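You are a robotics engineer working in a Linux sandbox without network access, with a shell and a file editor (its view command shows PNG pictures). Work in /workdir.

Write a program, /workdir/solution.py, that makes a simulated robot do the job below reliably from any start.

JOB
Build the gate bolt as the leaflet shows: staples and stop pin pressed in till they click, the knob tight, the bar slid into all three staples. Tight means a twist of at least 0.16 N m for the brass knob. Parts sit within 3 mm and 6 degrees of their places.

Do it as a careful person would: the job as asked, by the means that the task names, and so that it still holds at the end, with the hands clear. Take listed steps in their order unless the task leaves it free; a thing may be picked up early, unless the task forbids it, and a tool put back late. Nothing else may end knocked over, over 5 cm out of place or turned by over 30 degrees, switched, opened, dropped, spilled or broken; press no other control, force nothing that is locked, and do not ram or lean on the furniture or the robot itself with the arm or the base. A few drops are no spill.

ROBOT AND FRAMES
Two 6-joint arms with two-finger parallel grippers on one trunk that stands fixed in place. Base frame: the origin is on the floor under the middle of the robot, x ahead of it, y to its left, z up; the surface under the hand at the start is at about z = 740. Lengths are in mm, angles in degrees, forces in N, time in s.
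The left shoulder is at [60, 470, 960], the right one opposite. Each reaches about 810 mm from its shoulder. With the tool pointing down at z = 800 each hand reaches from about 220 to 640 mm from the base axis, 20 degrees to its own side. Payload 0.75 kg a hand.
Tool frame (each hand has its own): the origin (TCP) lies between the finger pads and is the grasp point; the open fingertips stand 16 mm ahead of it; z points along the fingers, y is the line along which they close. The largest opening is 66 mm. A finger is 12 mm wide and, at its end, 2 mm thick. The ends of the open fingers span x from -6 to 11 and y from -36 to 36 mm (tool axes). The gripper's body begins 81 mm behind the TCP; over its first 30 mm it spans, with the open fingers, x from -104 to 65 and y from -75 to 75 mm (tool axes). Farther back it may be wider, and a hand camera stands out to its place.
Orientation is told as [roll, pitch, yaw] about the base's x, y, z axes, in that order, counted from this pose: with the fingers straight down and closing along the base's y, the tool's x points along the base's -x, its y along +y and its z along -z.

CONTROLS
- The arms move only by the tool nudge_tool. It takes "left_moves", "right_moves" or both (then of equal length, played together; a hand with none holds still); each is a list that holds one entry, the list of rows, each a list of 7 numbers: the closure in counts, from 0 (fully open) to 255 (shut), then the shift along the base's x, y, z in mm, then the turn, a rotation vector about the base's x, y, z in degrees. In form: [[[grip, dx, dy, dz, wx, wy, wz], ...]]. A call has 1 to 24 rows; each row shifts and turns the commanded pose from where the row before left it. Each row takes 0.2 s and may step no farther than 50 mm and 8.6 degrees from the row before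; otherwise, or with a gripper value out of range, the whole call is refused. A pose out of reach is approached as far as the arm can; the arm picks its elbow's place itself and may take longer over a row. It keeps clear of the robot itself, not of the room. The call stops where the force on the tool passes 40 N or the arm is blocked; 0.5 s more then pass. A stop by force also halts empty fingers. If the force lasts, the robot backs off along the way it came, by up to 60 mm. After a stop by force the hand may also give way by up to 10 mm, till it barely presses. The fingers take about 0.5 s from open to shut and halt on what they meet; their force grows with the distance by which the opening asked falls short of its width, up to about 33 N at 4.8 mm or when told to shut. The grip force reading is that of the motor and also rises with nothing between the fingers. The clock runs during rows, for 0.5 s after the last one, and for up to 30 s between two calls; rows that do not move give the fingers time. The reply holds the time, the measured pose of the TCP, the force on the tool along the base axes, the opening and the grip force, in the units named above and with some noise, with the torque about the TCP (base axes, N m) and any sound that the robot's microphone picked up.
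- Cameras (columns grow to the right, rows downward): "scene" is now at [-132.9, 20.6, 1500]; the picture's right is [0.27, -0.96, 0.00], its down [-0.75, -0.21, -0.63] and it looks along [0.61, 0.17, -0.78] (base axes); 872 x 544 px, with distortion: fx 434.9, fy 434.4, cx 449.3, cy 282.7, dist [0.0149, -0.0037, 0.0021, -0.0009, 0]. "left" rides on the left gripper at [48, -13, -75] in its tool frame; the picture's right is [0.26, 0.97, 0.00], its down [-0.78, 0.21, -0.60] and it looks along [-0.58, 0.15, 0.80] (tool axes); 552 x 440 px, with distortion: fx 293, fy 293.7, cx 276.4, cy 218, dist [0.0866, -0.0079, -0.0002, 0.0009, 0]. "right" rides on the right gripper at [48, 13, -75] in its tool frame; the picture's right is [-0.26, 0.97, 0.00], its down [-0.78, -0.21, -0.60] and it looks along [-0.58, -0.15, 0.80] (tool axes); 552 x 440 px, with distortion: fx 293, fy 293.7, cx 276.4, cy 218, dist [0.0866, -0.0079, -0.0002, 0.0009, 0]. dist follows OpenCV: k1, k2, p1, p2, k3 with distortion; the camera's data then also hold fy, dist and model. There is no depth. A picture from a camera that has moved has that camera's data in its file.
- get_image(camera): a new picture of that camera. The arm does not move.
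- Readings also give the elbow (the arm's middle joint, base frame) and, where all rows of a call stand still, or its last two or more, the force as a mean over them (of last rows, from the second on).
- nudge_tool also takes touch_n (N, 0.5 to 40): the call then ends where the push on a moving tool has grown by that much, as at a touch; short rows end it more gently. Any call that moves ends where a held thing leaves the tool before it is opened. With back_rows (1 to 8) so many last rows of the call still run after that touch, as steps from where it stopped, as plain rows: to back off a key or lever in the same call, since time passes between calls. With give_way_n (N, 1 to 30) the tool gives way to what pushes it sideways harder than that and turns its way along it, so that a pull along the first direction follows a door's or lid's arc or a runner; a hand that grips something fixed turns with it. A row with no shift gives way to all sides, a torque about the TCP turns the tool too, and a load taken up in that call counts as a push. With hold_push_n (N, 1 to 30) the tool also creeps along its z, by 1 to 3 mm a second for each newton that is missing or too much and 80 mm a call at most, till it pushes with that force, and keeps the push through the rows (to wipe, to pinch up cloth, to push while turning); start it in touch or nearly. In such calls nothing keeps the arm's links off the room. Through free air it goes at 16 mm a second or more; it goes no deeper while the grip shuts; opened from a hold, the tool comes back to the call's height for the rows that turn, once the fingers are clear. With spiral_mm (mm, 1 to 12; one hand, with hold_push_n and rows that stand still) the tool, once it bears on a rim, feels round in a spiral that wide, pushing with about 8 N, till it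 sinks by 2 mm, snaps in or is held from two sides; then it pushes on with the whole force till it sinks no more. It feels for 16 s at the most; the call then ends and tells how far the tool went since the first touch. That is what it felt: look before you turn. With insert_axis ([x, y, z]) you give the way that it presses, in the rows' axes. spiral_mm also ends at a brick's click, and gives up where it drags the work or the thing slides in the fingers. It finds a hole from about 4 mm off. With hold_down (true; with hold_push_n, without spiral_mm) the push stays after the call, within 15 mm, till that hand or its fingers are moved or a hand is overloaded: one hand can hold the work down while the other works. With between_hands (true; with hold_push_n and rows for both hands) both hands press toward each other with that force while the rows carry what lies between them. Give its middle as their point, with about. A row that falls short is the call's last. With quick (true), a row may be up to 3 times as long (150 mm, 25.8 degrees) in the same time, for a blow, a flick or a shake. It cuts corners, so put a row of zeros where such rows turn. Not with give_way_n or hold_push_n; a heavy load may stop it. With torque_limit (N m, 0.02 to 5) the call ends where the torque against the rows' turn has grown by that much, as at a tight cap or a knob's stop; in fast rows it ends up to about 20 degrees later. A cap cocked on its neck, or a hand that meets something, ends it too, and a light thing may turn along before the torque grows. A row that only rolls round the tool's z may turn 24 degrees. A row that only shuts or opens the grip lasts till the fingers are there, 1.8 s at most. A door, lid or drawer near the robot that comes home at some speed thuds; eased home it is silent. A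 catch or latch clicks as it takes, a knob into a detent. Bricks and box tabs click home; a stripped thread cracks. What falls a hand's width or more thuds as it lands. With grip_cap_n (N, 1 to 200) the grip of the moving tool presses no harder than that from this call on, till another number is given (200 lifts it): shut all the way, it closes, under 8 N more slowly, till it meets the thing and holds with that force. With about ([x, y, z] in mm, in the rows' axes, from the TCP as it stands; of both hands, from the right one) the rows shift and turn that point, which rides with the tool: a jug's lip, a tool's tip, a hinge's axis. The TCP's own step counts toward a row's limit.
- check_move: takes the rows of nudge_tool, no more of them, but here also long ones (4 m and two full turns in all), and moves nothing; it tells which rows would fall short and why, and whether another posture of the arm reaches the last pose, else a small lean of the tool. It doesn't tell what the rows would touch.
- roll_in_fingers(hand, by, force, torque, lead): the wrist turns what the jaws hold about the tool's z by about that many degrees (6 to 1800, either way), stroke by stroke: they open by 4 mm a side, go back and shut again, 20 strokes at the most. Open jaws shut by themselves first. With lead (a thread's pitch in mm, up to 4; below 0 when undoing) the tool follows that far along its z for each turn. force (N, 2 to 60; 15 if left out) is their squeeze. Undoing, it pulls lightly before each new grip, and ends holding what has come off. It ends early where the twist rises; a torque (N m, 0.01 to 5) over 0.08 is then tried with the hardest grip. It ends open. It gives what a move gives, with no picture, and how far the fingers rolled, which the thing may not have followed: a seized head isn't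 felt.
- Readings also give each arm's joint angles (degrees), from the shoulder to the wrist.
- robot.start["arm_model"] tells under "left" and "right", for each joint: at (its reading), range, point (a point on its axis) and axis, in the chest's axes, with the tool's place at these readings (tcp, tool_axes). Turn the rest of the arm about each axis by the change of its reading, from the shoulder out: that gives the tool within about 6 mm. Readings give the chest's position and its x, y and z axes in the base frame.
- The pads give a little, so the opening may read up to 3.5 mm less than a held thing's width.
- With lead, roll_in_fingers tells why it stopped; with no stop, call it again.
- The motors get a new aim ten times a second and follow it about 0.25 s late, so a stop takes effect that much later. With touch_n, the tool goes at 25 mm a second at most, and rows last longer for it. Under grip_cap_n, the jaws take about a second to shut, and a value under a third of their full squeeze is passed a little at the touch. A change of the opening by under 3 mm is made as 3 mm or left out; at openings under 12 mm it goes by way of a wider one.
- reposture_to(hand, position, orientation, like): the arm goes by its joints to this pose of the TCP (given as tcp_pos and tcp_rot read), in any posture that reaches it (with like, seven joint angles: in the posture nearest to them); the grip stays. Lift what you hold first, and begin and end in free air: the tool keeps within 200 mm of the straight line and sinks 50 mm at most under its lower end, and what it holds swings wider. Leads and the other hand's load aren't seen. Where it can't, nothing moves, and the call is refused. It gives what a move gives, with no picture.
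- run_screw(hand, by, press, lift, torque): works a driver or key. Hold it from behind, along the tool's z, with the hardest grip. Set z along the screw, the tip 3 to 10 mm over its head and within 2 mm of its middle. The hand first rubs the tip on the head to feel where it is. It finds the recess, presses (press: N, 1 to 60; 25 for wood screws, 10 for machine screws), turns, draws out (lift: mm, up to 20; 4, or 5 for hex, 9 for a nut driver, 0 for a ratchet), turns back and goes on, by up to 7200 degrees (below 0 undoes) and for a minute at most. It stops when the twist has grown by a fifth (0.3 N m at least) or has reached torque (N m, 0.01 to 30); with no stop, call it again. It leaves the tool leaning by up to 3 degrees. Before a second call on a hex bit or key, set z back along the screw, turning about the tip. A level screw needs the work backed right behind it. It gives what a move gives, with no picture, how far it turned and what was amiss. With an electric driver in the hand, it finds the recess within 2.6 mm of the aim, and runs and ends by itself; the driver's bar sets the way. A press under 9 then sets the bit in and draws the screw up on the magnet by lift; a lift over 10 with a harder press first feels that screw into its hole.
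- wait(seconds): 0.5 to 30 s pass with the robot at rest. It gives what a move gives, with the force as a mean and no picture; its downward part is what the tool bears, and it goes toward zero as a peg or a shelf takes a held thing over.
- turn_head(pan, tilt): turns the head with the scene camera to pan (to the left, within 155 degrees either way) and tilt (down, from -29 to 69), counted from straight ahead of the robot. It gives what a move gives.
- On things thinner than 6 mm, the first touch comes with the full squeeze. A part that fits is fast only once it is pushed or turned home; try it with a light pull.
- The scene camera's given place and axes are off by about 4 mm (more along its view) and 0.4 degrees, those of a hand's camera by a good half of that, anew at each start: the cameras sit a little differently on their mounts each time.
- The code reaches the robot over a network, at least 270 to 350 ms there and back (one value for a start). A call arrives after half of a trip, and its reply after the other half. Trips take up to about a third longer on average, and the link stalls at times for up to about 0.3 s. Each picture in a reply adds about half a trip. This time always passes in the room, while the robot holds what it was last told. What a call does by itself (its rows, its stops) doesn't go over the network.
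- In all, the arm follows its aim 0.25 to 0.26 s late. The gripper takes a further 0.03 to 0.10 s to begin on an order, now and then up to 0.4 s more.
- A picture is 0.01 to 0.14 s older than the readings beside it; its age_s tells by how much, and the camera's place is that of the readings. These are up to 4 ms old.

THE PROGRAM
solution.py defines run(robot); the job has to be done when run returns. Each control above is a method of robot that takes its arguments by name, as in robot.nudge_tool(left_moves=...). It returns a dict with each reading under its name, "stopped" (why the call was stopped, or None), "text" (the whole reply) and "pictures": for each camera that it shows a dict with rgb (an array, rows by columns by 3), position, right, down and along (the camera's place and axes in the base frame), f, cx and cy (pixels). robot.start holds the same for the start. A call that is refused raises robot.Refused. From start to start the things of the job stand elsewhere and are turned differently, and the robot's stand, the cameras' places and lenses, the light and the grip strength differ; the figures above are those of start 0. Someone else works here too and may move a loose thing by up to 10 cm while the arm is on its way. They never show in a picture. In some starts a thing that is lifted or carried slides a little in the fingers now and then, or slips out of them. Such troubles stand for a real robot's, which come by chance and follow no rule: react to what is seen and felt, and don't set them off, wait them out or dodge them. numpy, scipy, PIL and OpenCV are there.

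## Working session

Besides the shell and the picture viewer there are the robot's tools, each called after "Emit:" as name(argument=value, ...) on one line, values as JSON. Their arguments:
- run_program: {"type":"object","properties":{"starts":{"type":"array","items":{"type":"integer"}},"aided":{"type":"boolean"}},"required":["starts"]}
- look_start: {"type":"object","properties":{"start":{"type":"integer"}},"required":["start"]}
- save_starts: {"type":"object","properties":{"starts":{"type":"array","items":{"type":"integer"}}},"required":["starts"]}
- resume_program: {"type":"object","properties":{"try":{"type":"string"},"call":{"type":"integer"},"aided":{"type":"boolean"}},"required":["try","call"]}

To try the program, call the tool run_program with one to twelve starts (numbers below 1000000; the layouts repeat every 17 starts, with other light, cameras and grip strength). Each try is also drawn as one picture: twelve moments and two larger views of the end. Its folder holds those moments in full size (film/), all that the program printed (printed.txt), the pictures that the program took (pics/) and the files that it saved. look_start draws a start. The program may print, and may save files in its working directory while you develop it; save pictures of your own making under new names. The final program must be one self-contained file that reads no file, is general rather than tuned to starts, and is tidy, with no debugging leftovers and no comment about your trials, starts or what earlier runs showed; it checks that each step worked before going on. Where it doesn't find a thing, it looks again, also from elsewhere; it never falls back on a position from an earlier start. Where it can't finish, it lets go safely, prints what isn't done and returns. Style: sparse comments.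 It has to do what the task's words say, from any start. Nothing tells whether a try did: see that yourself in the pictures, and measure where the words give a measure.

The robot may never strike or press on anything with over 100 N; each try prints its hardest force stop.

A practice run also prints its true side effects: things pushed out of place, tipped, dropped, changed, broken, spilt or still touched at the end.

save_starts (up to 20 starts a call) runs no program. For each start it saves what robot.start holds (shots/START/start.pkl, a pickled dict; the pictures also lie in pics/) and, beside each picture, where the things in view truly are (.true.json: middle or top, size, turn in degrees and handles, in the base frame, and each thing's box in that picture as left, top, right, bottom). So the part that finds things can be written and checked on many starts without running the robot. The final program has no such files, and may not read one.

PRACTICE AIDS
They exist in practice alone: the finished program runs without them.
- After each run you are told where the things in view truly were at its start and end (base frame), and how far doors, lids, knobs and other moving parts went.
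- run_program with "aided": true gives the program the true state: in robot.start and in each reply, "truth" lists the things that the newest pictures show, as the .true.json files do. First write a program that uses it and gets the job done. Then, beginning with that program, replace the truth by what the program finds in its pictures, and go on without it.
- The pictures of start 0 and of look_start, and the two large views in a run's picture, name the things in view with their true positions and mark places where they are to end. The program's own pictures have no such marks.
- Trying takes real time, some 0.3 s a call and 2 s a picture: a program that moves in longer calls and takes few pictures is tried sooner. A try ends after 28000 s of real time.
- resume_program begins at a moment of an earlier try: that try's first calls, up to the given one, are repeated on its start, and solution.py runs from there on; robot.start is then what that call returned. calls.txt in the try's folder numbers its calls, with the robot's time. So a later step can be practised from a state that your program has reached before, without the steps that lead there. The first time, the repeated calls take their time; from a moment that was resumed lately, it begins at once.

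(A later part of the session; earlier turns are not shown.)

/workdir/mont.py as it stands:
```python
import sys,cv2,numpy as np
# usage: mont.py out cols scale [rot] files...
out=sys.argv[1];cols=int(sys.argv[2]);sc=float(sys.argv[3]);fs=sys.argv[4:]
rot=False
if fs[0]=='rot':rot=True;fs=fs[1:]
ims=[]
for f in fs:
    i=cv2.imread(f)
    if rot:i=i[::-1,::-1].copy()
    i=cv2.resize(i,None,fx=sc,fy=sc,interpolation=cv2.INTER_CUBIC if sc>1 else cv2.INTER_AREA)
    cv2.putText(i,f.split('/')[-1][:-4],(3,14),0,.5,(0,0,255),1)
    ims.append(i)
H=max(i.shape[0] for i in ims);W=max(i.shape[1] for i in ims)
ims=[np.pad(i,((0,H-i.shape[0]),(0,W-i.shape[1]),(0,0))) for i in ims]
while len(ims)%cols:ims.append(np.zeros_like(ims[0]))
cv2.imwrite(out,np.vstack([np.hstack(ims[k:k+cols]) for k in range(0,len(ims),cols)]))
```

View /workdir/v/a.png

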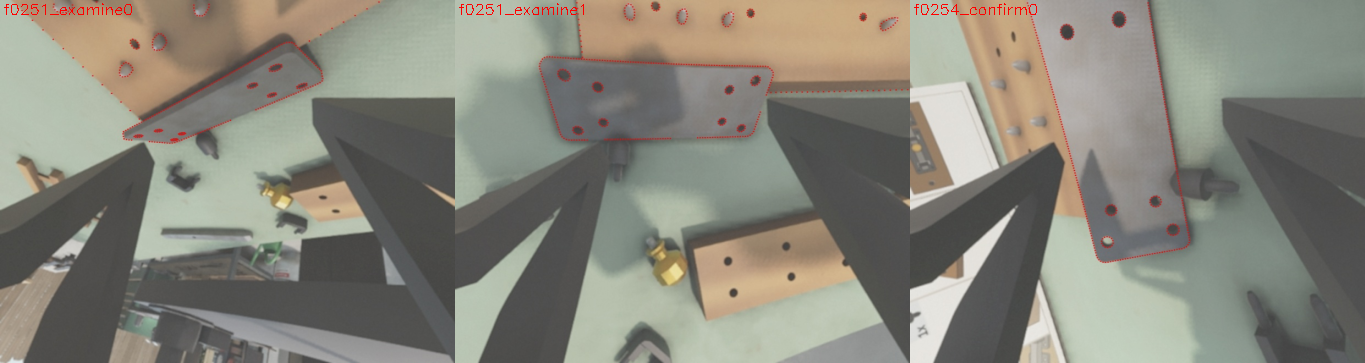

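```bash
cd /workdir && W=170 ./L 063_start175 'open_to|travel|send|settle|see_board|fit\[|let_go|review|recover|confirm|fetch' | sed -n '/INJECT.*staple/,/insert/p' | head -40; echo; W=170 ./L 063_start174 'travel|send|settle|see_board|fit\[|let_go|review|recover|confirm|fetch|tw ' | sed -n '/TROUBLE 614/,/insert/p' | grep -E 'pick|examine|creep|o=|move' | head -60
```

```text
INJECT 285 staple at [339. 110. 798.] truth [([340.0, 108.0, 747.0], 90), ([362.0, -2.0, 747.0], 90), ([553.0, -176.0, 747.0], 90)]
    279-285 put_down => !! injected drop 
  268-285 move => !! injected drop cpu5.2
TROUBLE 285 press_staple_1_in injected drop
  290 > seek staple[357 174 747]
    293-299 examine staple[341 110 747] => staple[339 109 747] cpu6.1
  290-299 seek cpu6.5
  299-305 examine staple[339 109 747] => staple[339 109 747] cpu6.8
  305 > move staple[339 109 747] (grip(z[ 0.77 0. -0.64],o48,w1.00),grip(z[ 0.77 0. -0.64],o41,w0.80))
    305-305 plan_move staple[339 109 747] (grip(z[ 0.77 0. -0.64],o48,w1.00),grip(z[ 0.77 0. -0.64],o41,w0.80)) () => (left,grip(z[1. 0. 0.],o22,w0.45),@[-1.1 0. 7. ],@[3
    305 > pick left staple[339 109 747] grip(z[1. 0. 0.],o22,w0.45) @[-1.1 0. 7. ]
      309-314 creep @[328.7 98.2 759.7] [ 3.5 0. 16.2] 4.50 [ 0. 0. -1.] => 9.46 miss [-1.5 2.3 -9.8 0.3 0.5 -0.3] F[2.0, -2.8, 0.8] 
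    305-314 pick => !! something is in the way of the fingers 
  305-314 move => !! something is in the way of the fingers cpu6.1
TROUBLE 314 press_staple_1_in something is in the way of the fingers
  320 > seek
  320-320 seek 
  320-325 examine staple[340 109 747] => staple[341 107 747] cpu6.2
  325 > move staple[341 107 747] (grip(z[ 0.77 0. -0.64],o48,w1.00),grip(z[ 0.77 0. -0.64],o41,w0.80))
    325-325 plan_move staple[341 107 747] (grip(z[ 0.77 0. -0.64],o48,w1.00),grip(z[ 0.77 0. -0.64],o41,w0.80)) () => (left,grip(z[1. 0. 0.],o22,w0.45),@[-1.1 0. 7. ],@[3
    325 > pick left staple[341 107 747] grip(z[1. 0. 0.],o22,w0.45) @[-1.1 0. 7. ]
      330-336 creep @[328.4 103.7 760.1] [ 3.5 0. 16.2] 4.50 [ 0. 0. -1.] => 9.08 miss [-2.1 2.6 -9.4 0.4 0.8 0.1] F[3.5, -4.3, -0.1] 
    325-336 pick => !! something is in the way of the fingers 
  325-336 move => !! something is in the way of the fingers cpu5.8
TROUBLE 336 press_staple_1_in something is in the way of the fingers
  342 > seek
  342-342 seek 
  342-347 examine staple[341 108 747] => staple[341 107 747] cpu7.1
  347 > move staple[341 107 747] (grip(z[ 0.77 0. -0.64],o48,w1.00),grip(z[ 0.77 0. -0.64],o41,w0.80))
    347-347 plan_move staple[341 107 747] (grip(z[ 0.77 0. -0.64],o48,w1.00),grip(z[ 0.77 0. -0.64],o41,w0.80)) () => (left,grip(z[0.98 0. 0.21],o22,w0.37),@[-1.1 0. 7. ]
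    347 > pick left staple[341 107 747] grip(z[0.98 0. 0.21],o22,w0.37) @[-1.1 0. 7. ]
      352-358 creep @[330. 99.1 760.9] [ 3.5 0. 16.2] 4.50 [ 0. 0. -1.] => 7.44 miss [-1.7 2.1 -7.9 0.9 0.1 -0. ] F[0.4, -0.9, 0.6] 
    347-358 pick => !! something is in the way of the fingers 
  347-358 move => !! something is in the way of the fingers cpu6.6
TROUBLE 358 press_staple_1_in something is in the way of the fingers
  364 > seek
  364-364 seek 
  364-369 examine staple[342 107 747] => staple[346 105 747] cpu5.7
  369 > move staple[346 105 747] (grip(z[ 0.77 0. -0.64],o48,w1.00),grip(z[ 0.77 0. -0.64],o41,w0.80))
    369-369 plan_move staple[346 105 747] (grip(z[ 0.77 0. -0.64],o48,w1.00),grip(z[ 0.77 0. -0.64],o41,w0.80)) () => (left,grip(z[0.98 0. 0.21],o22,w0.37),@[-1.1 0. 7. ]

    622-623 open_to 66 o=66.1 
    625-629 examine knob[517 -18 753] => knob[519 -18 753] cpu2.1
  629-633 examine knob[519 -18 753] => knob[519 -19 753] cpu1.7
  633 > move knob[519 -19 753] (grip(z[ 0.77 0. -0.64],o42,w1.00),grip(z[ 0.77 0. -0.64],o35,w0.80))
    633-633 plan_move knob[519 -19 753] (grip(z[ 0.77 0. -0.64],o42,w1.00),grip(z[ 0.77 0. -0.64],o35,w0.80)) () => (right,grip(z[ 0.91 -0.38 0.14],o52,w0.09),@[-12.8 0. 
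    633 > pick right knob[519 -19 753] grip(z[ 0.91 -0.38 0.14],o52,w0.09) @[-12.8 0. 14.4]
      633-634 open_to 51.74 o=51.9 
      638-642 creep @[517.1 -21. 773.9] [ 3.5 0. 16.2] 4.50 [ 0. -0. -1.] => -2.25 miss [ 1.2 0.4 1.9 -0.2 -0.2 -0.2] F[-7.4, -5.7, -0.1] 
      646-647 open_to 0 o=0.0 
    633-647 pick => !! the grip on the knob failed 
  633-647 move => !! the grip on the knob failed cpu2.5
    652-653 open_to 66 o=65.8 
  652-657 examine knob[519 -18 753] => knob[539 -6 753] cpu1.9
  657 > move knob[539 -6 753] (grip(z[ 0.77 0. -0.64],o42,w1.00),grip(z[ 0.77 0. -0.64],o35,w0.80))
    657-657 plan_move knob[539 -6 753] (grip(z[ 0.77 0. -0.64],o42,w1.00),grip(z[ 0.77 0. -0.64],o35,w0.80)) () => (right,grip(z[ 0.81 -0.55 -0.2 ],o52,w0.03),@[-12.8 0. 
    657 > pick right knob[539 -6 753] grip(z[ 0.81 -0.55 -0.2 ],o52,w0.03) @[-12.8 0. 14.4]
      657-658 open_to 51.74 o=51.9 
      661-664 creep @[535.3 -23.6 773.6] [ 3.5 0. 16.2] 4.50 [-0. 0. -1.] => -0.75 miss [-0.5 0.4 0.5 -0.2 0.6 0.3] F[9.6, 6.4, -3.2] 
      664-665 open_to 0 o=0.0 
    657-665 pick => !! the grip on the knob failed 
  657-665 move => !! the grip on the knob failed cpu3.7
    670-671 open_to 66 o=65.8 
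  670-675 examine knob[540 -5 753] => knob[550 -1 752] cpu1.7
  675 > move knob[550 -1 752] (grip(z[ 0.77 0. -0.64],o42,w1.00),grip(z[ 0.77 0. -0.64],o35,w0.80))
    675-675 plan_move knob[550 -1 752] (grip(z[ 0.77 0. -0.64],o42,w1.00),grip(z[ 0.77 0. -0.64],o35,w0.80)) () => (left,grip(z[ 0.61 0.13 -0.78],o40,w0.09),@[-15.6 -0.8 
    675 > pick left knob[550 -1 752] grip(z[ 0.61 0.13 -0.78],o40,w0.09) @[-15.6 -0.8 9.9]
      676-677 open_to 40.42 o=40.0 
      682-686 creep @[543.3 1.2 775.4] [ 3.5 0. 16.2] 4.50 [ 0. 0. -1.] => -1.40 miss [-0.1 0.3 0.9 -0.1 0.7 0. ] F[-3.1, 3.8, -1.4] 
      686-687 open_to 0 o=0.0 
    675-687 pick => !! the grip on the knob failed 
  675-687 move => !! the grip on the knob failed cpu3.2
  693-697 examine knob[550 0 752] => knob[550 14 753] cpu1.7
  697 > move knob[550 14 753] (grip(z[ 0.77 0. -0.64],o42,w1.00),grip(z[ 0.77 0. -0.64],o35,w0.80))
    697-697 plan_move knob[550 14 753] (grip(z[ 0.77 0. -0.64],o42,w1.00),grip(z[ 0.77 0. -0.64],o35,w0.80)) () => (left,grip(z[ 0.81 0.2 -0.55],o41,w0.04),@[-12.8 -0. 14
    697 > pick left knob[550 14 753] grip(z[ 0.81 0.2 -0.55],o41,w0.04) @[-12.8 -0. 14.4]
      698-699 open_to 40.78 o=40.6 
      704-708 creep @[549.8 14.2 769. ] [ 3.5 0. 16.2] 4.50 [-0. -0. -1.] => -1.50 miss [ 0.8 -0.4 1.4 0.3 -0.1 0.1] F[-3.4, 3.1, 1.7] 
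      708-709 open_to 0 o=0.0 
    697-709 pick => !! the grip on the knob failed 
  697-709 move => !! the grip on the knob failed cpu2.8
    715-716 open_to 66 o=66.1 
  715-721 examine knob[550 14 753] => knob[550 14 753] 
  721 > move knob[550 14 753] (grip(z[ 0.77 0. -0.64],o42,w1.00),grip(z[ 0.77 0. -0.64],o35,w0.80))
    721-721 plan_move knob[550 14 753] (grip(z[ 0.77 0. -0.64],o42,w1.00),grip(z[ 0.77 0. -0.64],o35,w0.80)) () => (left,grip(z[ 0.91 0.14 -0.38],o41,w0.12),@[-12.8 0. 14
    721 > pick left knob[550 14 753] grip(z[ 0.91 0.14 -0.38],o41,w0.12) @[-12.8 0. 14.4]
      721-722 open_to 40.78 o=40.9 
      730-734 creep @[541.3 18.5 771.5] [ 3.5 0. 16.2] 4.50 [-0. -0. -1.] => -1.78 miss [ 1.4 -1.5 1.6 -0.5 -0.2 -0.2] F[0.8, -1.8, -0.9] 
      735-736 open_to 0 o=0.0 
    721-736 pick => !! the grip on the knob failed cpu3.8
  721-736 move => !! the grip on the knob failed cpu6.1
    742-743 open_to 66 o=66.1 
  742-748 examine knob[550 14 753] => knob[548 25 753] cpu1.6
  748 > move knob[548 25 753] (grip(z[ 0.77 0. -0.64],o42,w1.00),grip(z[ 0.77 0. -0.64],o35,w0.80))
    748-748 plan_move knob[548 25 753] (grip(z[ 0.77 0. -0.64],o42,w1.00),grip(z[ 0.77 0. -0.64],o35,w0.80)) () => (left,grip(z[ 0.81 0.2 -0.55],o41,w0.04),@[-12.8 -0. 14
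    748 > pick left knob[548 25 753] grip(z[ 0.81 0.2 -0.55],o41,w0.04) @[-12.8 -0. 14.4]
      748-749 open_to 40.78 o=40.9 
      754-760 creep @[547.6 25. 769.2] [ 3.5 0. 16.2] 4.50 [-0. -0. -1.] => -1.45 miss [ 1.5 -1.6 1.2 0. -0.5 -0.1] F[-7.8, 9.5, 1.1] 
      763-764 open_to 0 o=0.0 
    748-764 pick => !! the grip on the knob failed 
  748-764 move => !! the grip on the knob failed cpu3.1
```

```bash
cd /workdir && python3 mont.py v/a.png 3 0.55 runs/063_start175/f0305_examine0.jpg runs/063_start175/f0305_examine1.jpg runs/063_start175/f030[6-9]_confirm0.jpg runs/063_start174/f0633_examine0.jpg runs/063_start174/f0633_examine1.jpg runs/063_start174/f063[4-8]_confirm0.jpg; W=150 ./L 063_start174 'travel|send|settle|see_board|fit\[|let_go|review|recover|confirm|fetch|tw ' | sed -n '/TROUBLE 764/,/insert/p' | grep -E 'pick|examine|drag|o=' | head -12
```

```text
    770-771 open_to 66 o=66.1 
  770-776 examine knob[548 25 753] => knob[548 25 753] cpu1.9
    776 > pick left knob[548 25 753] grip(z[ 0.91 -0. -0.41],o39,w0.19) @[-12.8 -0. 14.4]
      776-777 open_to 38.80 o=38.9 
      787-788 open_to 0 o=25.5 
    776-789 pick cpu2.8
      795-796 open_to 34.50 o=34.5 
  798-804 examine knob[449 -66 753] => knob[449 -65 753] 
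  804 > pick left knob[449 -65 753] grip(z[ 0.77 0. -0.64],o42,w1.00) @[-12.8 0. 13. ]
    805-806 open_to 42 o=42.3 
    820-821 open_to 0 o=25.5 
  804-822 pick 
```

View /workdir/v/a.png

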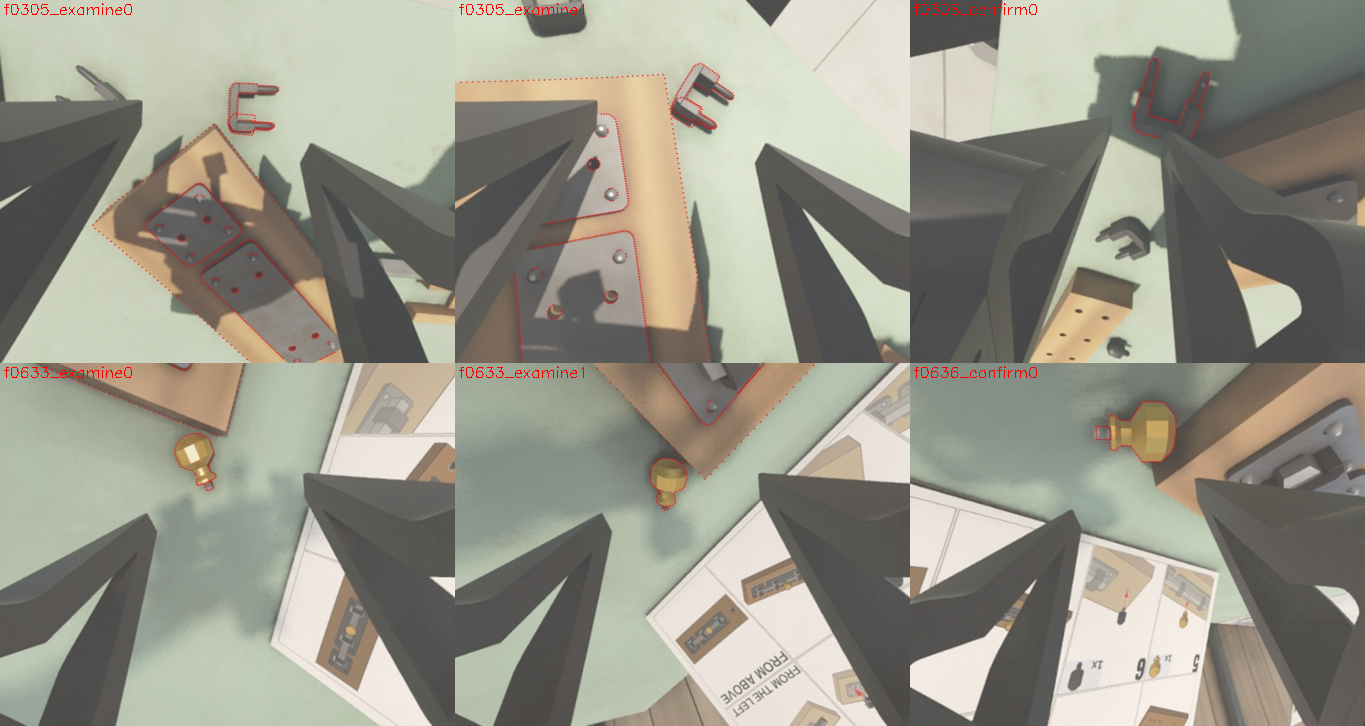

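```bash
cd /workdir && W=190 ./L 063_start176 'travel|send|settle|see_board|let_go|review|recover|confirm|fetch|tw |plan_move|creep|park' | sed -n '/INJECT.*knob/,/> tighten/p' | grep -vE 'fit\[(2[0-9]|3[0-9]|1[6-9])\]|seek|> insert|> move|=> True|put_down $|pick $' | cut -c1-150 | head -70; grep -n STAPLE -A4 src/b_shapes.py | head -30
```

```text
INJECT 782 knob at [383. 277. 781.] truth [([412.0, 273.0, 760.0], 180)]
    775-782 put_down => !! injected drop 
  761-782 move => !! injected drop cpu5.3
TROUBLE 782 screw_the_knob_in injected drop
      fit[47]x13 s=0.91 n=116 d= [ 0.8 -0.4 0.1 0. -0. -0.4]
      fit[9]x13 s=1.00 n=116 d= [-0.9 0.9 0.1 -0. -0. 0.3]
      fit[6]x13 s=1.00 n=93 d= [-0.3 0.2 -0.1 -0. 0. 1.1]
    787-788 open_to 66 o=65.9 
    790-794 examine knob[415 286 753] => knob[411 279 760] 
        fit[4]x9 s=0.61 n=126 d= [-1.1 -0.2 0. -0. 0. 0.7]
794-794 knob_height knob[411 279 760] => inf 
  794-798 examine knob[411 279 760] => knob[411 279 760] 
      fit[4]x9 s=0.62 n=121 d= [-0. 0.2 0. 0. 0.1 1.6]
    798 > pick left knob[411 279 760] grip(z[-0. -0. 1.],o39,w0.29) @[ 1.1 -0. 30.1]
      798-799 open_to 38.81 o=38.9 
          fit[4]x1 s=0.87 n=79 d= [-0. -0.3 -0.1 -0. -0. 1.1]
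      808-809 open_to 0 o=14.8 
    810 > put_down left @[383. 286. 740.]
      816-817 open_to 23.80 o=23.8 
    819-820 open_to 66 o=65.5 
  819-824 examine knob[383 286 753] => knob[376 282 754] 
      fit[4]x9 s=0.60 n=134 d= [ -7.1 -7.1 0.6 0. 0. -12.6]
  824 > pick left knob[376 282 754] grip(z[ 0.77 0. -0.64],o42,w1.00) @[-12.8 0. 13. ]
    824-825 open_to 42 o=42.5 
        fit[4]x1 s=0.75 n=87 d= [ 0.4 0.4 0.1 -0. 0. 3.1]
    836-837 open_to 0 o=25.6 
  841-842 sight => !! the knob has slid in the fingers 
      fit[4]x50 s=0.54 n=61 d= [ 2.1 1. -0.2 0.8 -2.1 -0.3]
838-842 insert => !! the knob has slid in the fingers cpu1.7
TROUBLE 842 screw_the_knob_in the knob has slid in the fingers
    844 > put_down left @[383. 242. 740.]
      853-854 open_to 34.60 o=34.6 
    855-856 open_to 43.60 o=43.6 
      fit[47]x13 s=0.92 n=114 d= [ 0.9 -0.4 0. 0. 0. -0.3]
      fit[9]x13 s=1.00 n=116 d= [-0.9 0.8 0.1 -0. -0. 0.3]
      fit[6]x13 s=1.00 n=93 d= [ 2.9 0.3 -0. -0. -0. -0.2]
861-861 knob_height knob[383 242 753] => inf 
    861-862 open_to 66 o=65.9 
  861-866 examine knob[383 242 753] => knob[384 244 754] 
      fit[4]x9 s=0.59 n=136 d= [1.4 3.7 0.6 0. 0.1 6. ]
  866 > pick left knob[384 244 754] grip(z[ 0.77 0. -0.64],o42,w1.00) @[-12.8 0. 13. ]
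    866-867 open_to 42 o=42.1 
        fit[4]x1 s=0.72 n=86 d= [ 0. -2.8 0.1 -0. -0. -5.4]
    877-878 open_to 0 o=25.6 
  882-883 sight => !! the knob has slid in the fingers 
      fit[4]x50 s=0.57 n=98 d= [-6.1 -2.4 -3. -4.7 12. 0.2]
879-883 insert => !! the knob has slid in the fingers cpu1.8
TROUBLE 883 screw_the_knob_in the knob has slid in the fingers
    885 > put_down left @[383. 242. 740.]
      895-896 open_to 34.20 o=34.2 
    897-898 open_to 43.20 o=43.2 
      fit[47]x13 s=0.92 n=114 d= [ 0.9 -0.5 0.1 0. -0. -0.3]
      fit[9]x13 s=1.00 n=116 d= [-1. 0.8 0.1 -0. -0. -0.2]
      fit[6]x13 s=0.98 n=94 d= [-0.4 0.1 -0.1 -0. 0. 1.1]
903-903 knob_height knob[383 242 753] => inf 
    903-904 open_to 66 o=65.9 
  903-908 examine knob[383 242 753] => knob[383 241 753] 
      fit[4]x9 s=0.58 n=135 d= [0.1 0. 0.5 0. 0. 4.1]
  908 > pick left knob[383 241 753] grip(z[ 0.77 0. -0.64],o42,w1.00) @[-12.8 0. 13. ]
    908-909 open_to 42 o=42.1 
        fit[4]x1 s=0.79 n=86 d= [ 0.1 -2.6 0.1 0. -0. -4.8]
    918-919 open_to 0 o=25.6 
  923-924 sight => !! the knob has slid in the fingers 
      fit[4]x50 s=0.53 n=98 d= [-3.7 -1.6 0.4 -4.4 11.1 0.2]
920-924 insert => !! the knob has slid in the fingers cpu2.0
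TROUBLE 924 screw_the_knob_in the knob has slid in the fingers
    926 > put_down left @[383. 242. 740.]
      934-935 open_to 34.20 o=34.2 
    936-937 open_to 43.20 o=43.2 
      fit[47]x13 s=0.93 n=114 d= [ 0.9 -0.5 0.1 0. -0. -0.4]
25:PIN_X, STAPLE_X, LEG_Y = -125.0, (-55.0, 35.0, 102.0), 12.6
26-PEG_X, PEG_Y = (-73.0, 53.0, 85.0, 119.0), 19.0
27-BOARD = ([(box(-150, 150, -58, 58, -26.8, 0), 'wood'), (lathe(PIN_X, 0, [(3.1, 0)]), 'hole')]
28:         + [(lathe(x, y, [(2.62, 0)]), 'hole') for x in STAPLE_X for y in (-LEG_Y, LEG_Y)]
29-         + [(lathe(x, y, [(3, 0), (3, 4.7), (1.3, 8.6)]), 'metal') for x in PEG_X for y in (-PEG_Y, PEG_Y)])
30-BACK, KEEPER = plate(75, 63, (-45, 45)), plate(26, 17, (0,))
31-BAR_X, BORE_X = 20.0, -18.0
32-BORE = [(lathe(BORE_X, 0, [(3.8, 6)]), 'hole')]
--
38:STAPLE = ([(np.r_[box(-7, 7, -16, 16, 13.2, 15.4), box(-7, 7, -12, 12, 18.2, 18.2)], 'metal')]
39-          + [(box(-7, 7, 10 * s, 16 * s, 0, 13.2), 'metal') for s in (1, -1)]
40-          + [(lathe(0, y, [(2.33, 0), (2.33, -13.6), (1.2, -16)]), 'metal') for y in (-LEG_Y, LEG_Y)])
41-KNOB = [(lathe(0, 0, [(3.5, 32.6), (9.2, 30.9), (13.4, 25.9), (13.4, 16.2), (5.6, 10)], 24), 'brass'),
42-        (lathe(0, 0, [(5.6, 10), (5.6, 5)]), 'brass'), (lathe(0, 0, [(5.6, 5), (7.8, 2.3), (7.8, 0)]), 'brass'),
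```

```bash
cd /workdir && W=190 ./L 063_start170 'travel|send|fit\[|let_go|tw |plan_move|park|open_to' | sed -n '/INJECT.*knob/,/bring_the_bar/p' | sed -n '/> insert/,$p' | cut -c1-170 | head -50; grep -E "> pull|pull .*=>" runs/063_start170/log.txt | cut -c1-150
```

```text
682 > insert @[ 2. -0.4 17. ] 7 6.85 3 4
  684-686 settle @[531.4 223.1 833.6] 2 3 miss [-1. 0.3 -1.4 -0.2 0. 0.1] F[5.8, -1.9, -0.5] 
     see_board s=0.98 [-0.9 0.5 -0.2 0. 0.1 -0.1]
  686-687 sight 
  687-690 settle @[532.1 224.1 825.6] 0.70 1.50 [25. -0. 29.1] miss [-0.6 -0. -0.4 0.1 0.4 0. ] F[-0.9, 0.2, -1.7] 
  690-697 creep @[532.1 224.1 818.6] [25. -0. 29.1] => 3.02 miss [ 0.1 0. -3.1 0.3 -0.1 0.3] F[-3.9, 1.0, 0.3] 
682-697 insert 
   see_board s=0.90 [ 0.8 -0.3 0. -0.1 -0. 0.1]
699-704 knob_height knob[530 217 803] => 5.43 
704 > tighten knob[530 217 803]
  708-713 settle @[529.9 217. 816.7] 0.70 1.20 [0. 0. 0.] miss [-0.3 -0.5 -0.2 -0.2 0.1 -0. ] F[3.9, -2.2, -1.1] 
  716-721 turn_knob [-0. -0. -0. -0. -0. -1.] 0.08 => 0 
  725-730 settle @[529.9 217. 815.9] 0.70 1.20 [0. 0. 0.] miss [ 0.3 -0. -0.4 -0.2 -0.2 -0.3] F[-5.3, 2.0, -0.8] 
  733-738 turn_knob [-0. -0. -0. -0. -0. -1.] 0.07 => 0 
  742-747 settle @[529.9 217. 815. ] 0.70 1.20 [0. 0. 0.] miss [ 0.2 -0.5 -0.1 -0.1 -0.6 -0.1] F[-1.3, 1.3, -0.3] 
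  750-755 turn_knob [-0. -0. -0. -0. -0. -1.] 0.07 => 0 
  759-764 settle @[529.9 217. 814.1] 0.70 1.20 [0. 0. 0.] miss [-0.5 0.2 0.3 0.1 0.1 -0. ] F[-1.0, 0.1, -1.6] 
  767-789 turn_knob [-0. -0. -0. -0. -0. -1.] 0.06 => 0.12 
  793-797 settle @[529.9 217. 813.2] 0.70 1.20 [0. 0. 0.] miss [ 0.5 -0.5 0.8 -0.1 -0.3 0.1] F[-8.1, 5.3, -0.5] 
  800-805 turn_knob [-0. -0. -0. -0. -0. -1.] 0.07 => 0 
  809-810 settle @[529.9 217. 812.4] 0.70 1.20 [0. 0. 0.] miss [ 0.2 -0. -0.4 0.1 -0.3 -0.1] F[-11.1, 7.1, 1.5] 
  813-818 turn_knob [-0. -0. -0. -0. -0. -1.] 0.08 => 0 
      *** 820 ['heard: pop'] None
  822-825 settle @[529.9 217. 811.5] 0.70 1.20 [0. 0. 0.] miss [-0.3 0.3 1.1 0. -0.7 0.2] F[-4.9, 1.9, -1.0] 
      *** 832 [] stopped in row 13 (left hand): the torque grew by the amount asked; the commanded pose is now the measured one
  828-835 turn_knob [-0. -0. -0. -0. -0. -1.] 0.07 => 0.31 
704-837 tighten cpu2.3
837-842 knob_height knob[530 217 798] => !! the board has moved 
TROUBLE 842 screw_the_knob_in the board has moved
842 > recover
      849-849 sight_mark View board[524 210 766] => True cpu2.0
      852-852 sight_mark View board[524 210 766] => True 
      856-856 sight_mark View board[524 210 766] => True 
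    847-856 calibrate left 2 cpu3.7
  844-856 review cpu4.3
  856 > seek
  856-856 seek 
842-856 recover cpu4.4
   see_board s=0.76 [ 0.1 0. 0.2 0. -0.1 -0.1]
856-860 knob_height knob[527 210 798] => -0.20 
860 > tighten knob[527 210 798]
  862-864 settle @[527. 209.7 811.1] 0.70 1.20 [0. 0. 0.] miss [ 0.5 0.2 -0.9 0.3 0.3 -0.2] F[0.6, -0.5, -0.3] 
      *** 868 [] stopped in row 4 (left hand): the torque grew by the amount asked; the commanded pose is now the measured one
  867-870 turn_knob [-0. -0. -0. -0. -0. -1.] 0.10 => 0.28 
860-872 tighten 
   see_board s=0.83 [-0.3 -0.2 0. -0. 0.1 -0. ]
872-877 knob_height knob[527 210 798] => 0.19 

##### press_the_staple_home_again 877 t 2052.3 real 1080 cpu 126
=== ck press_the_staple_home_again 877
103 > pull (left,complex128,complex128,)
103-121 pull => None  
121 > pull (left,complex128,complex128,)
121-142 pull => None  
```

```bash
cd /workdir && python3 mont.py v/a.png 3 0.55 runs/063_start176/f0842_sight0.jpg runs/063_start176/f0883_sight0.jpg runs/063_start176/f0924_sight0.jpg runs/063_start176/f0866_examine0.jpg runs/063_start176/f0866_examine1.jpg $(ls runs/063_start176/f096*_sight0.jpg | head -1); W=190 ./L 063_start176 'travel|send|settle|see_board|let_go|review|recover|confirm|fetch|tw |plan_move|creep|park|open_to' | sed -n '/TROUBLE 924/,/> tighten/p' | grep -E 'sight|fit\[4\]|TROUBLE|knob_h' | cut -c1-150; ls runs/063_start170/pics | grep scene.png | sort -n | head -12 | tr '\n' ' '; ls runs/061_start165/pics | grep scene.png | sort -n | tr '\n' ' '
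```

```text
TROUBLE 924 screw_the_knob_in the knob has slid in the fingers
942-942 knob_height knob[383 242 753] => inf 
      fit[4]x9 s=0.56 n=135 d= [-0.4 2.7 0.4 0. 0. 4.6]
        fit[4]x1 s=0.75 n=87 d= [ 0.2 -2.4 0.1 -0. -0. -4.6]
  965-966 sight 
      fit[4]x6 s=0.61 n=97 d= [-6.2 -2.3 1.5 -7. 18.9 0.2]
TROUBLE 966 screw_the_knob_in the knob has swung too far in the fingers
985-985 knob_height knob[383 242 753] => inf 
      fit[4]x9 s=0.72 n=131 d= [ 0.9 6.5 0.1 -0. 0.1 28.8]
        fit[4]x1 s=0.58 n=86 d= [-0.6 -0.8 -0. 0. 0. -0.6]
  1005-1006 sight 
      fit[4]x6 s=0.90 n=78 d= [ 4.5 1.7 -0.7 6. -16.1 0.1]
1016-1021 knob_height knob[465 161 804] => 5.71 
    fit[4]x3 s=0.94 n=100 d= [-0.2 0.2 0.7 0.2 1.7 0. ]
000_scene.png 005_scene.png 035_scene.png 095_scene.png 108_scene.png 374_scene.png 379_scene.png 470_scene.png 475_scene.png 710_scene.png 716_scene.png 910_scene.png 000_scene.png 005_scene.png 066_scene.png 086_scene.png 787_scene.png 1138_scene.png 
```

View /workdir/v/a.png

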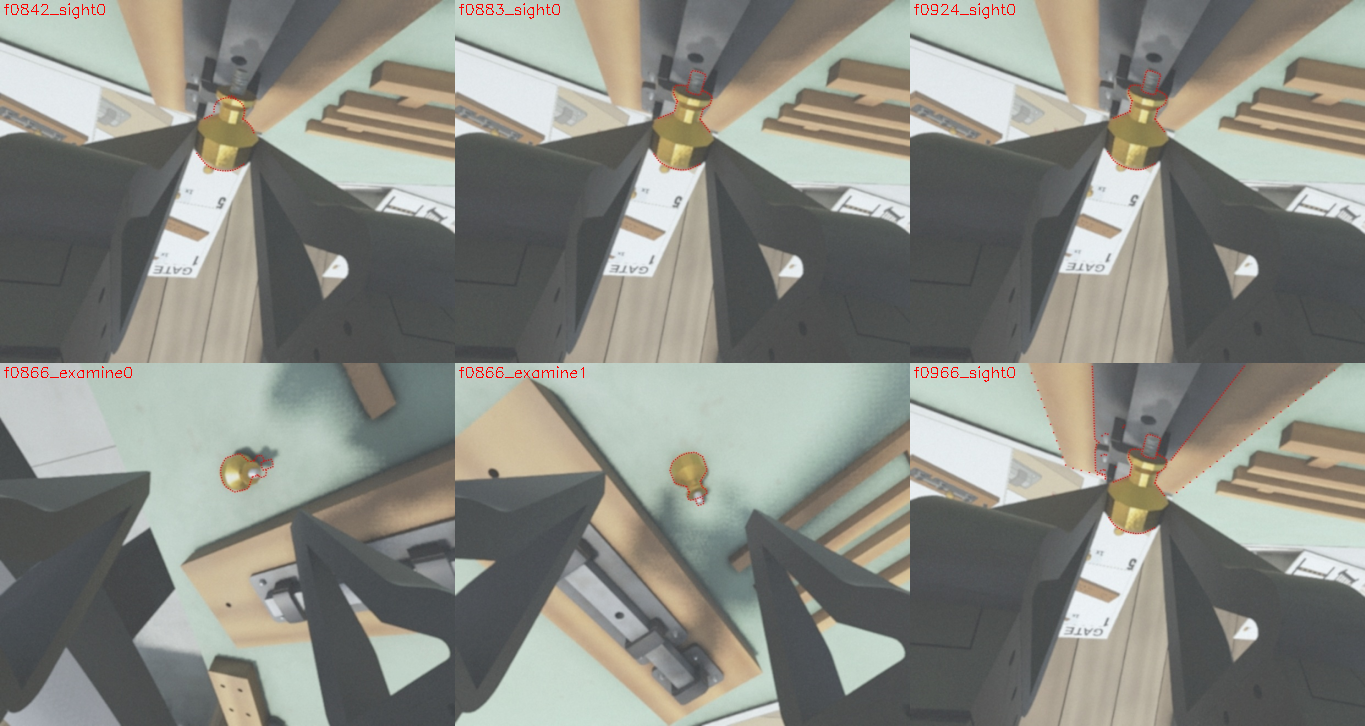

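```bash
cd /workdir && python3 - <<'E'
import cv2,numpy as np
ims=[]
for r,ns in(('063_start170',('005','035','095','108')),('061_start165',('005','086','787','1138'))):
    for n in ns:
        im=cv2.imread(f'runs/{r}/pics/{n}_scene.png')[120:400,60:560].copy();cv2.putText(im,r[-3:]+' '+n,(5,15),0,.5,(0,0,255),1);ims.append(im)
cv2.imwrite('v/a.png',cv2.resize(np.vstack([np.hstack(ims[:4]),np.hstack(ims[4:])]),None,fx=.85,fy=.85,interpolation=cv2.INTER_AREA))
E
W=150 ./L 061_start165 'travel|send|settle|see_board|let_go|review|recover|confirm|fetch|tw |plan_move|park|open_to|fit\[' | sed -n '/start_the_bar/,/slide_the_bar/p' | cut -c1-140 | head -60
```

```text
##### start_the_bar 467 t 1050.7 real 605 cpu 90
=== ck start_the_bar 467
    472-472 find_bore left bar[527 462 745] (View,View) => @[526.7 462.3 745.5] 
  467-472 examine bar[559 462 746] => bar[527 462 745] cpu2.1
  472 > turn_over bar[527 462 745]
    472 > pick left bar[527 462 745] grip(z[-0. -0. 1.],o30,w0.33) @[0. 0. 7.]
      476-480 creep @[530.2 462.4 760.8] [ 3.5 0. 16.2] 4.50 [ 0. 0. -1.] => 0.08 miss [ 1.5 -0.3 -0.2 -0.1 -0.5 -0.1] F[-4.5, 0.5, -1.1] 
      482-482 unthread left 
    472-483 pick 
    483 > put_down left @[480.2 311.8 768.2] 32
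      485-489 creep @[481.4 314.4 789.1] => 0.35 miss [-1.4 -0.3 -0.3 -0. 0.3 -0.2] F[-1.0, -0.5, -3.4] 
    483-492 put_down 
  472-492 turn_over => True 
    497-503 find_bore left bar[467 289 749] => @[464.4 283.3 749.2] 
  492-503 examine bar[467 318 746] => bar[464 283 749] cpu4.7
  503 > move bar[464 283 749] (grip(z[ 0. 0. -1.],o32,w1.00),grip(z[ 0. 0. -1.],o32,w1.00),grip(z[-0.17 0. -0.98],o32,w0.86))
    503 > drag bar[464 283 749]
      507-514 creep @[462.1 284.7 771.7] [-0.5 0. 16.2] => 2.84 miss [-0.2 -0.3 -2.7 0.2 0. -0.1] F[-2.3, 1.1, 0.0] 
    503-516 drag 
  503-516 move => True cpu1.6
    521-521 find_bore left bar[456 285 746] (View,View) => @[456. 284.6 745.6] 
  516-521 examine bar[448 290 749] => bar[456 285 746] cpu2.0
  521 > turn_over bar[456 285 746]
  521-521 turn_over => False 
  521 > move bar[456 285 746] (grip(z[ 0. 0. -1.],o32,w1.00),grip(z[ 0. 0. -1.],o32,w1.00),grip(z[-0.17 0. -0.98],o32,w0.86))
    521 > drag bar[456 285 746]
      526-535 creep @[454.3 281.6 764.9] [ 3.5 0. 16.2] => 2.97 miss [ 0. -0.1 -3. 0.1 0.3 0.1] F[2.2, -0.1, -2.8] 
    521-537 drag 
  521-537 move => True 
    543-543 find_bore left bar[443 300 745] (View,View) => @[443.2 299.9 745.3] 
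  537-543 examine bar[447 300 746] => bar[443 300 745] cpu2.2
  543 > turn_over bar[443 300 745]
    543 > pick left bar[443 300 745] grip(z[-0. 0. 1.],o30,w0.33) @[0. 0. 7.]
      547-552 creep @[440.8 295.7 760.4] [ 3.5 0. 16.2] 4.50 [-0. 0. -1.] => -1.65 miss [ 0.4 0.5 1.6 0.2 -0. -0.1] F[4.2, -1.3, -2.8] 
      553-553 unthread left 
    543-554 pick 
    554 > put_down left @[469.3 288.6 768.1] 32
      556-561 creep @[467.5 285. 788.7] => -0.03 miss [ 0.9 -0.3 -0.4 -0.3 -0.3 0. ] F[-5.9, 3.1, -3.5] 
    554-564 put_down 
  543-564 turn_over => True 
    570-570 find_bore left bar[465 290 747] (View,View) => @[464.9 290. 747.5] 
  564-570 examine bar[456 295 746] => bar[465 290 747] cpu3.7
  570 > turn_over bar[465 290 747]
  570-570 turn_over => False 
  570 > move bar[465 290 747] (grip(z[ 0. 0. -1.],o32,w1.00),grip(z[ 0. 0. -1.],o32,w1.00),grip(z[-0.17 0. -0.98],o32,w0.86))
    570 > drag bar[465 290 747]
      575-581 creep @[462.5 291.3 769.8] [-0.5 0. 16.2] => 4.90 miss [-1.6 1.1 -4.9 -0.2 0.2 -0.4] F[-0.9, 0.2, -1.0] 
    570-583 drag 
  570-583 move => True 
    588-588 find_bore left bar[460 293 746] (View,View) => @[460.4 293.1 746. ] 
  583-588 examine bar[447 290 747] => bar[460 293 746] cpu2.5
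  588 > move bar[460 293 746] (grip(z[ 0. 0. -1.],o32,w1.00),grip(z[ 0. 0. -1.],o32,w1.00),grip(z[-0.17 0. -0.98],o32,w0.86))
    588 > drag bar[460 293 746]
      591-600 creep @[458.7 290.1 765.2] [ 3.5 0. 16.2] => 2.57 miss [ 0.4 -0.3 -2.9 0. 0.2 0. ] F[2.4, 0.8, -1.9] 
    588-602 drag 
  588-602 move => True 
    608-608 find_bore left bar[450 305 746] (View,View) => @[450.5 304.8 745.7] 
  602-608 examine bar[451 309 746] => bar[450 305 746] cpu2.1
  608 > pick left bar[450 305 746] grip(z[ 0. 0. -1.],o27,w0.80) @[0. 0. 6.]
    613-618 creep @[451.6 307.5 761.8] [ 3.5 0. 16.2] 4.50 [ 0. -0. -1.] => 0.06 miss [-0.8 0.4 -0.2 -0.2 0.7 -0. ] F[-0.8, -0.6, -1.2] 
```

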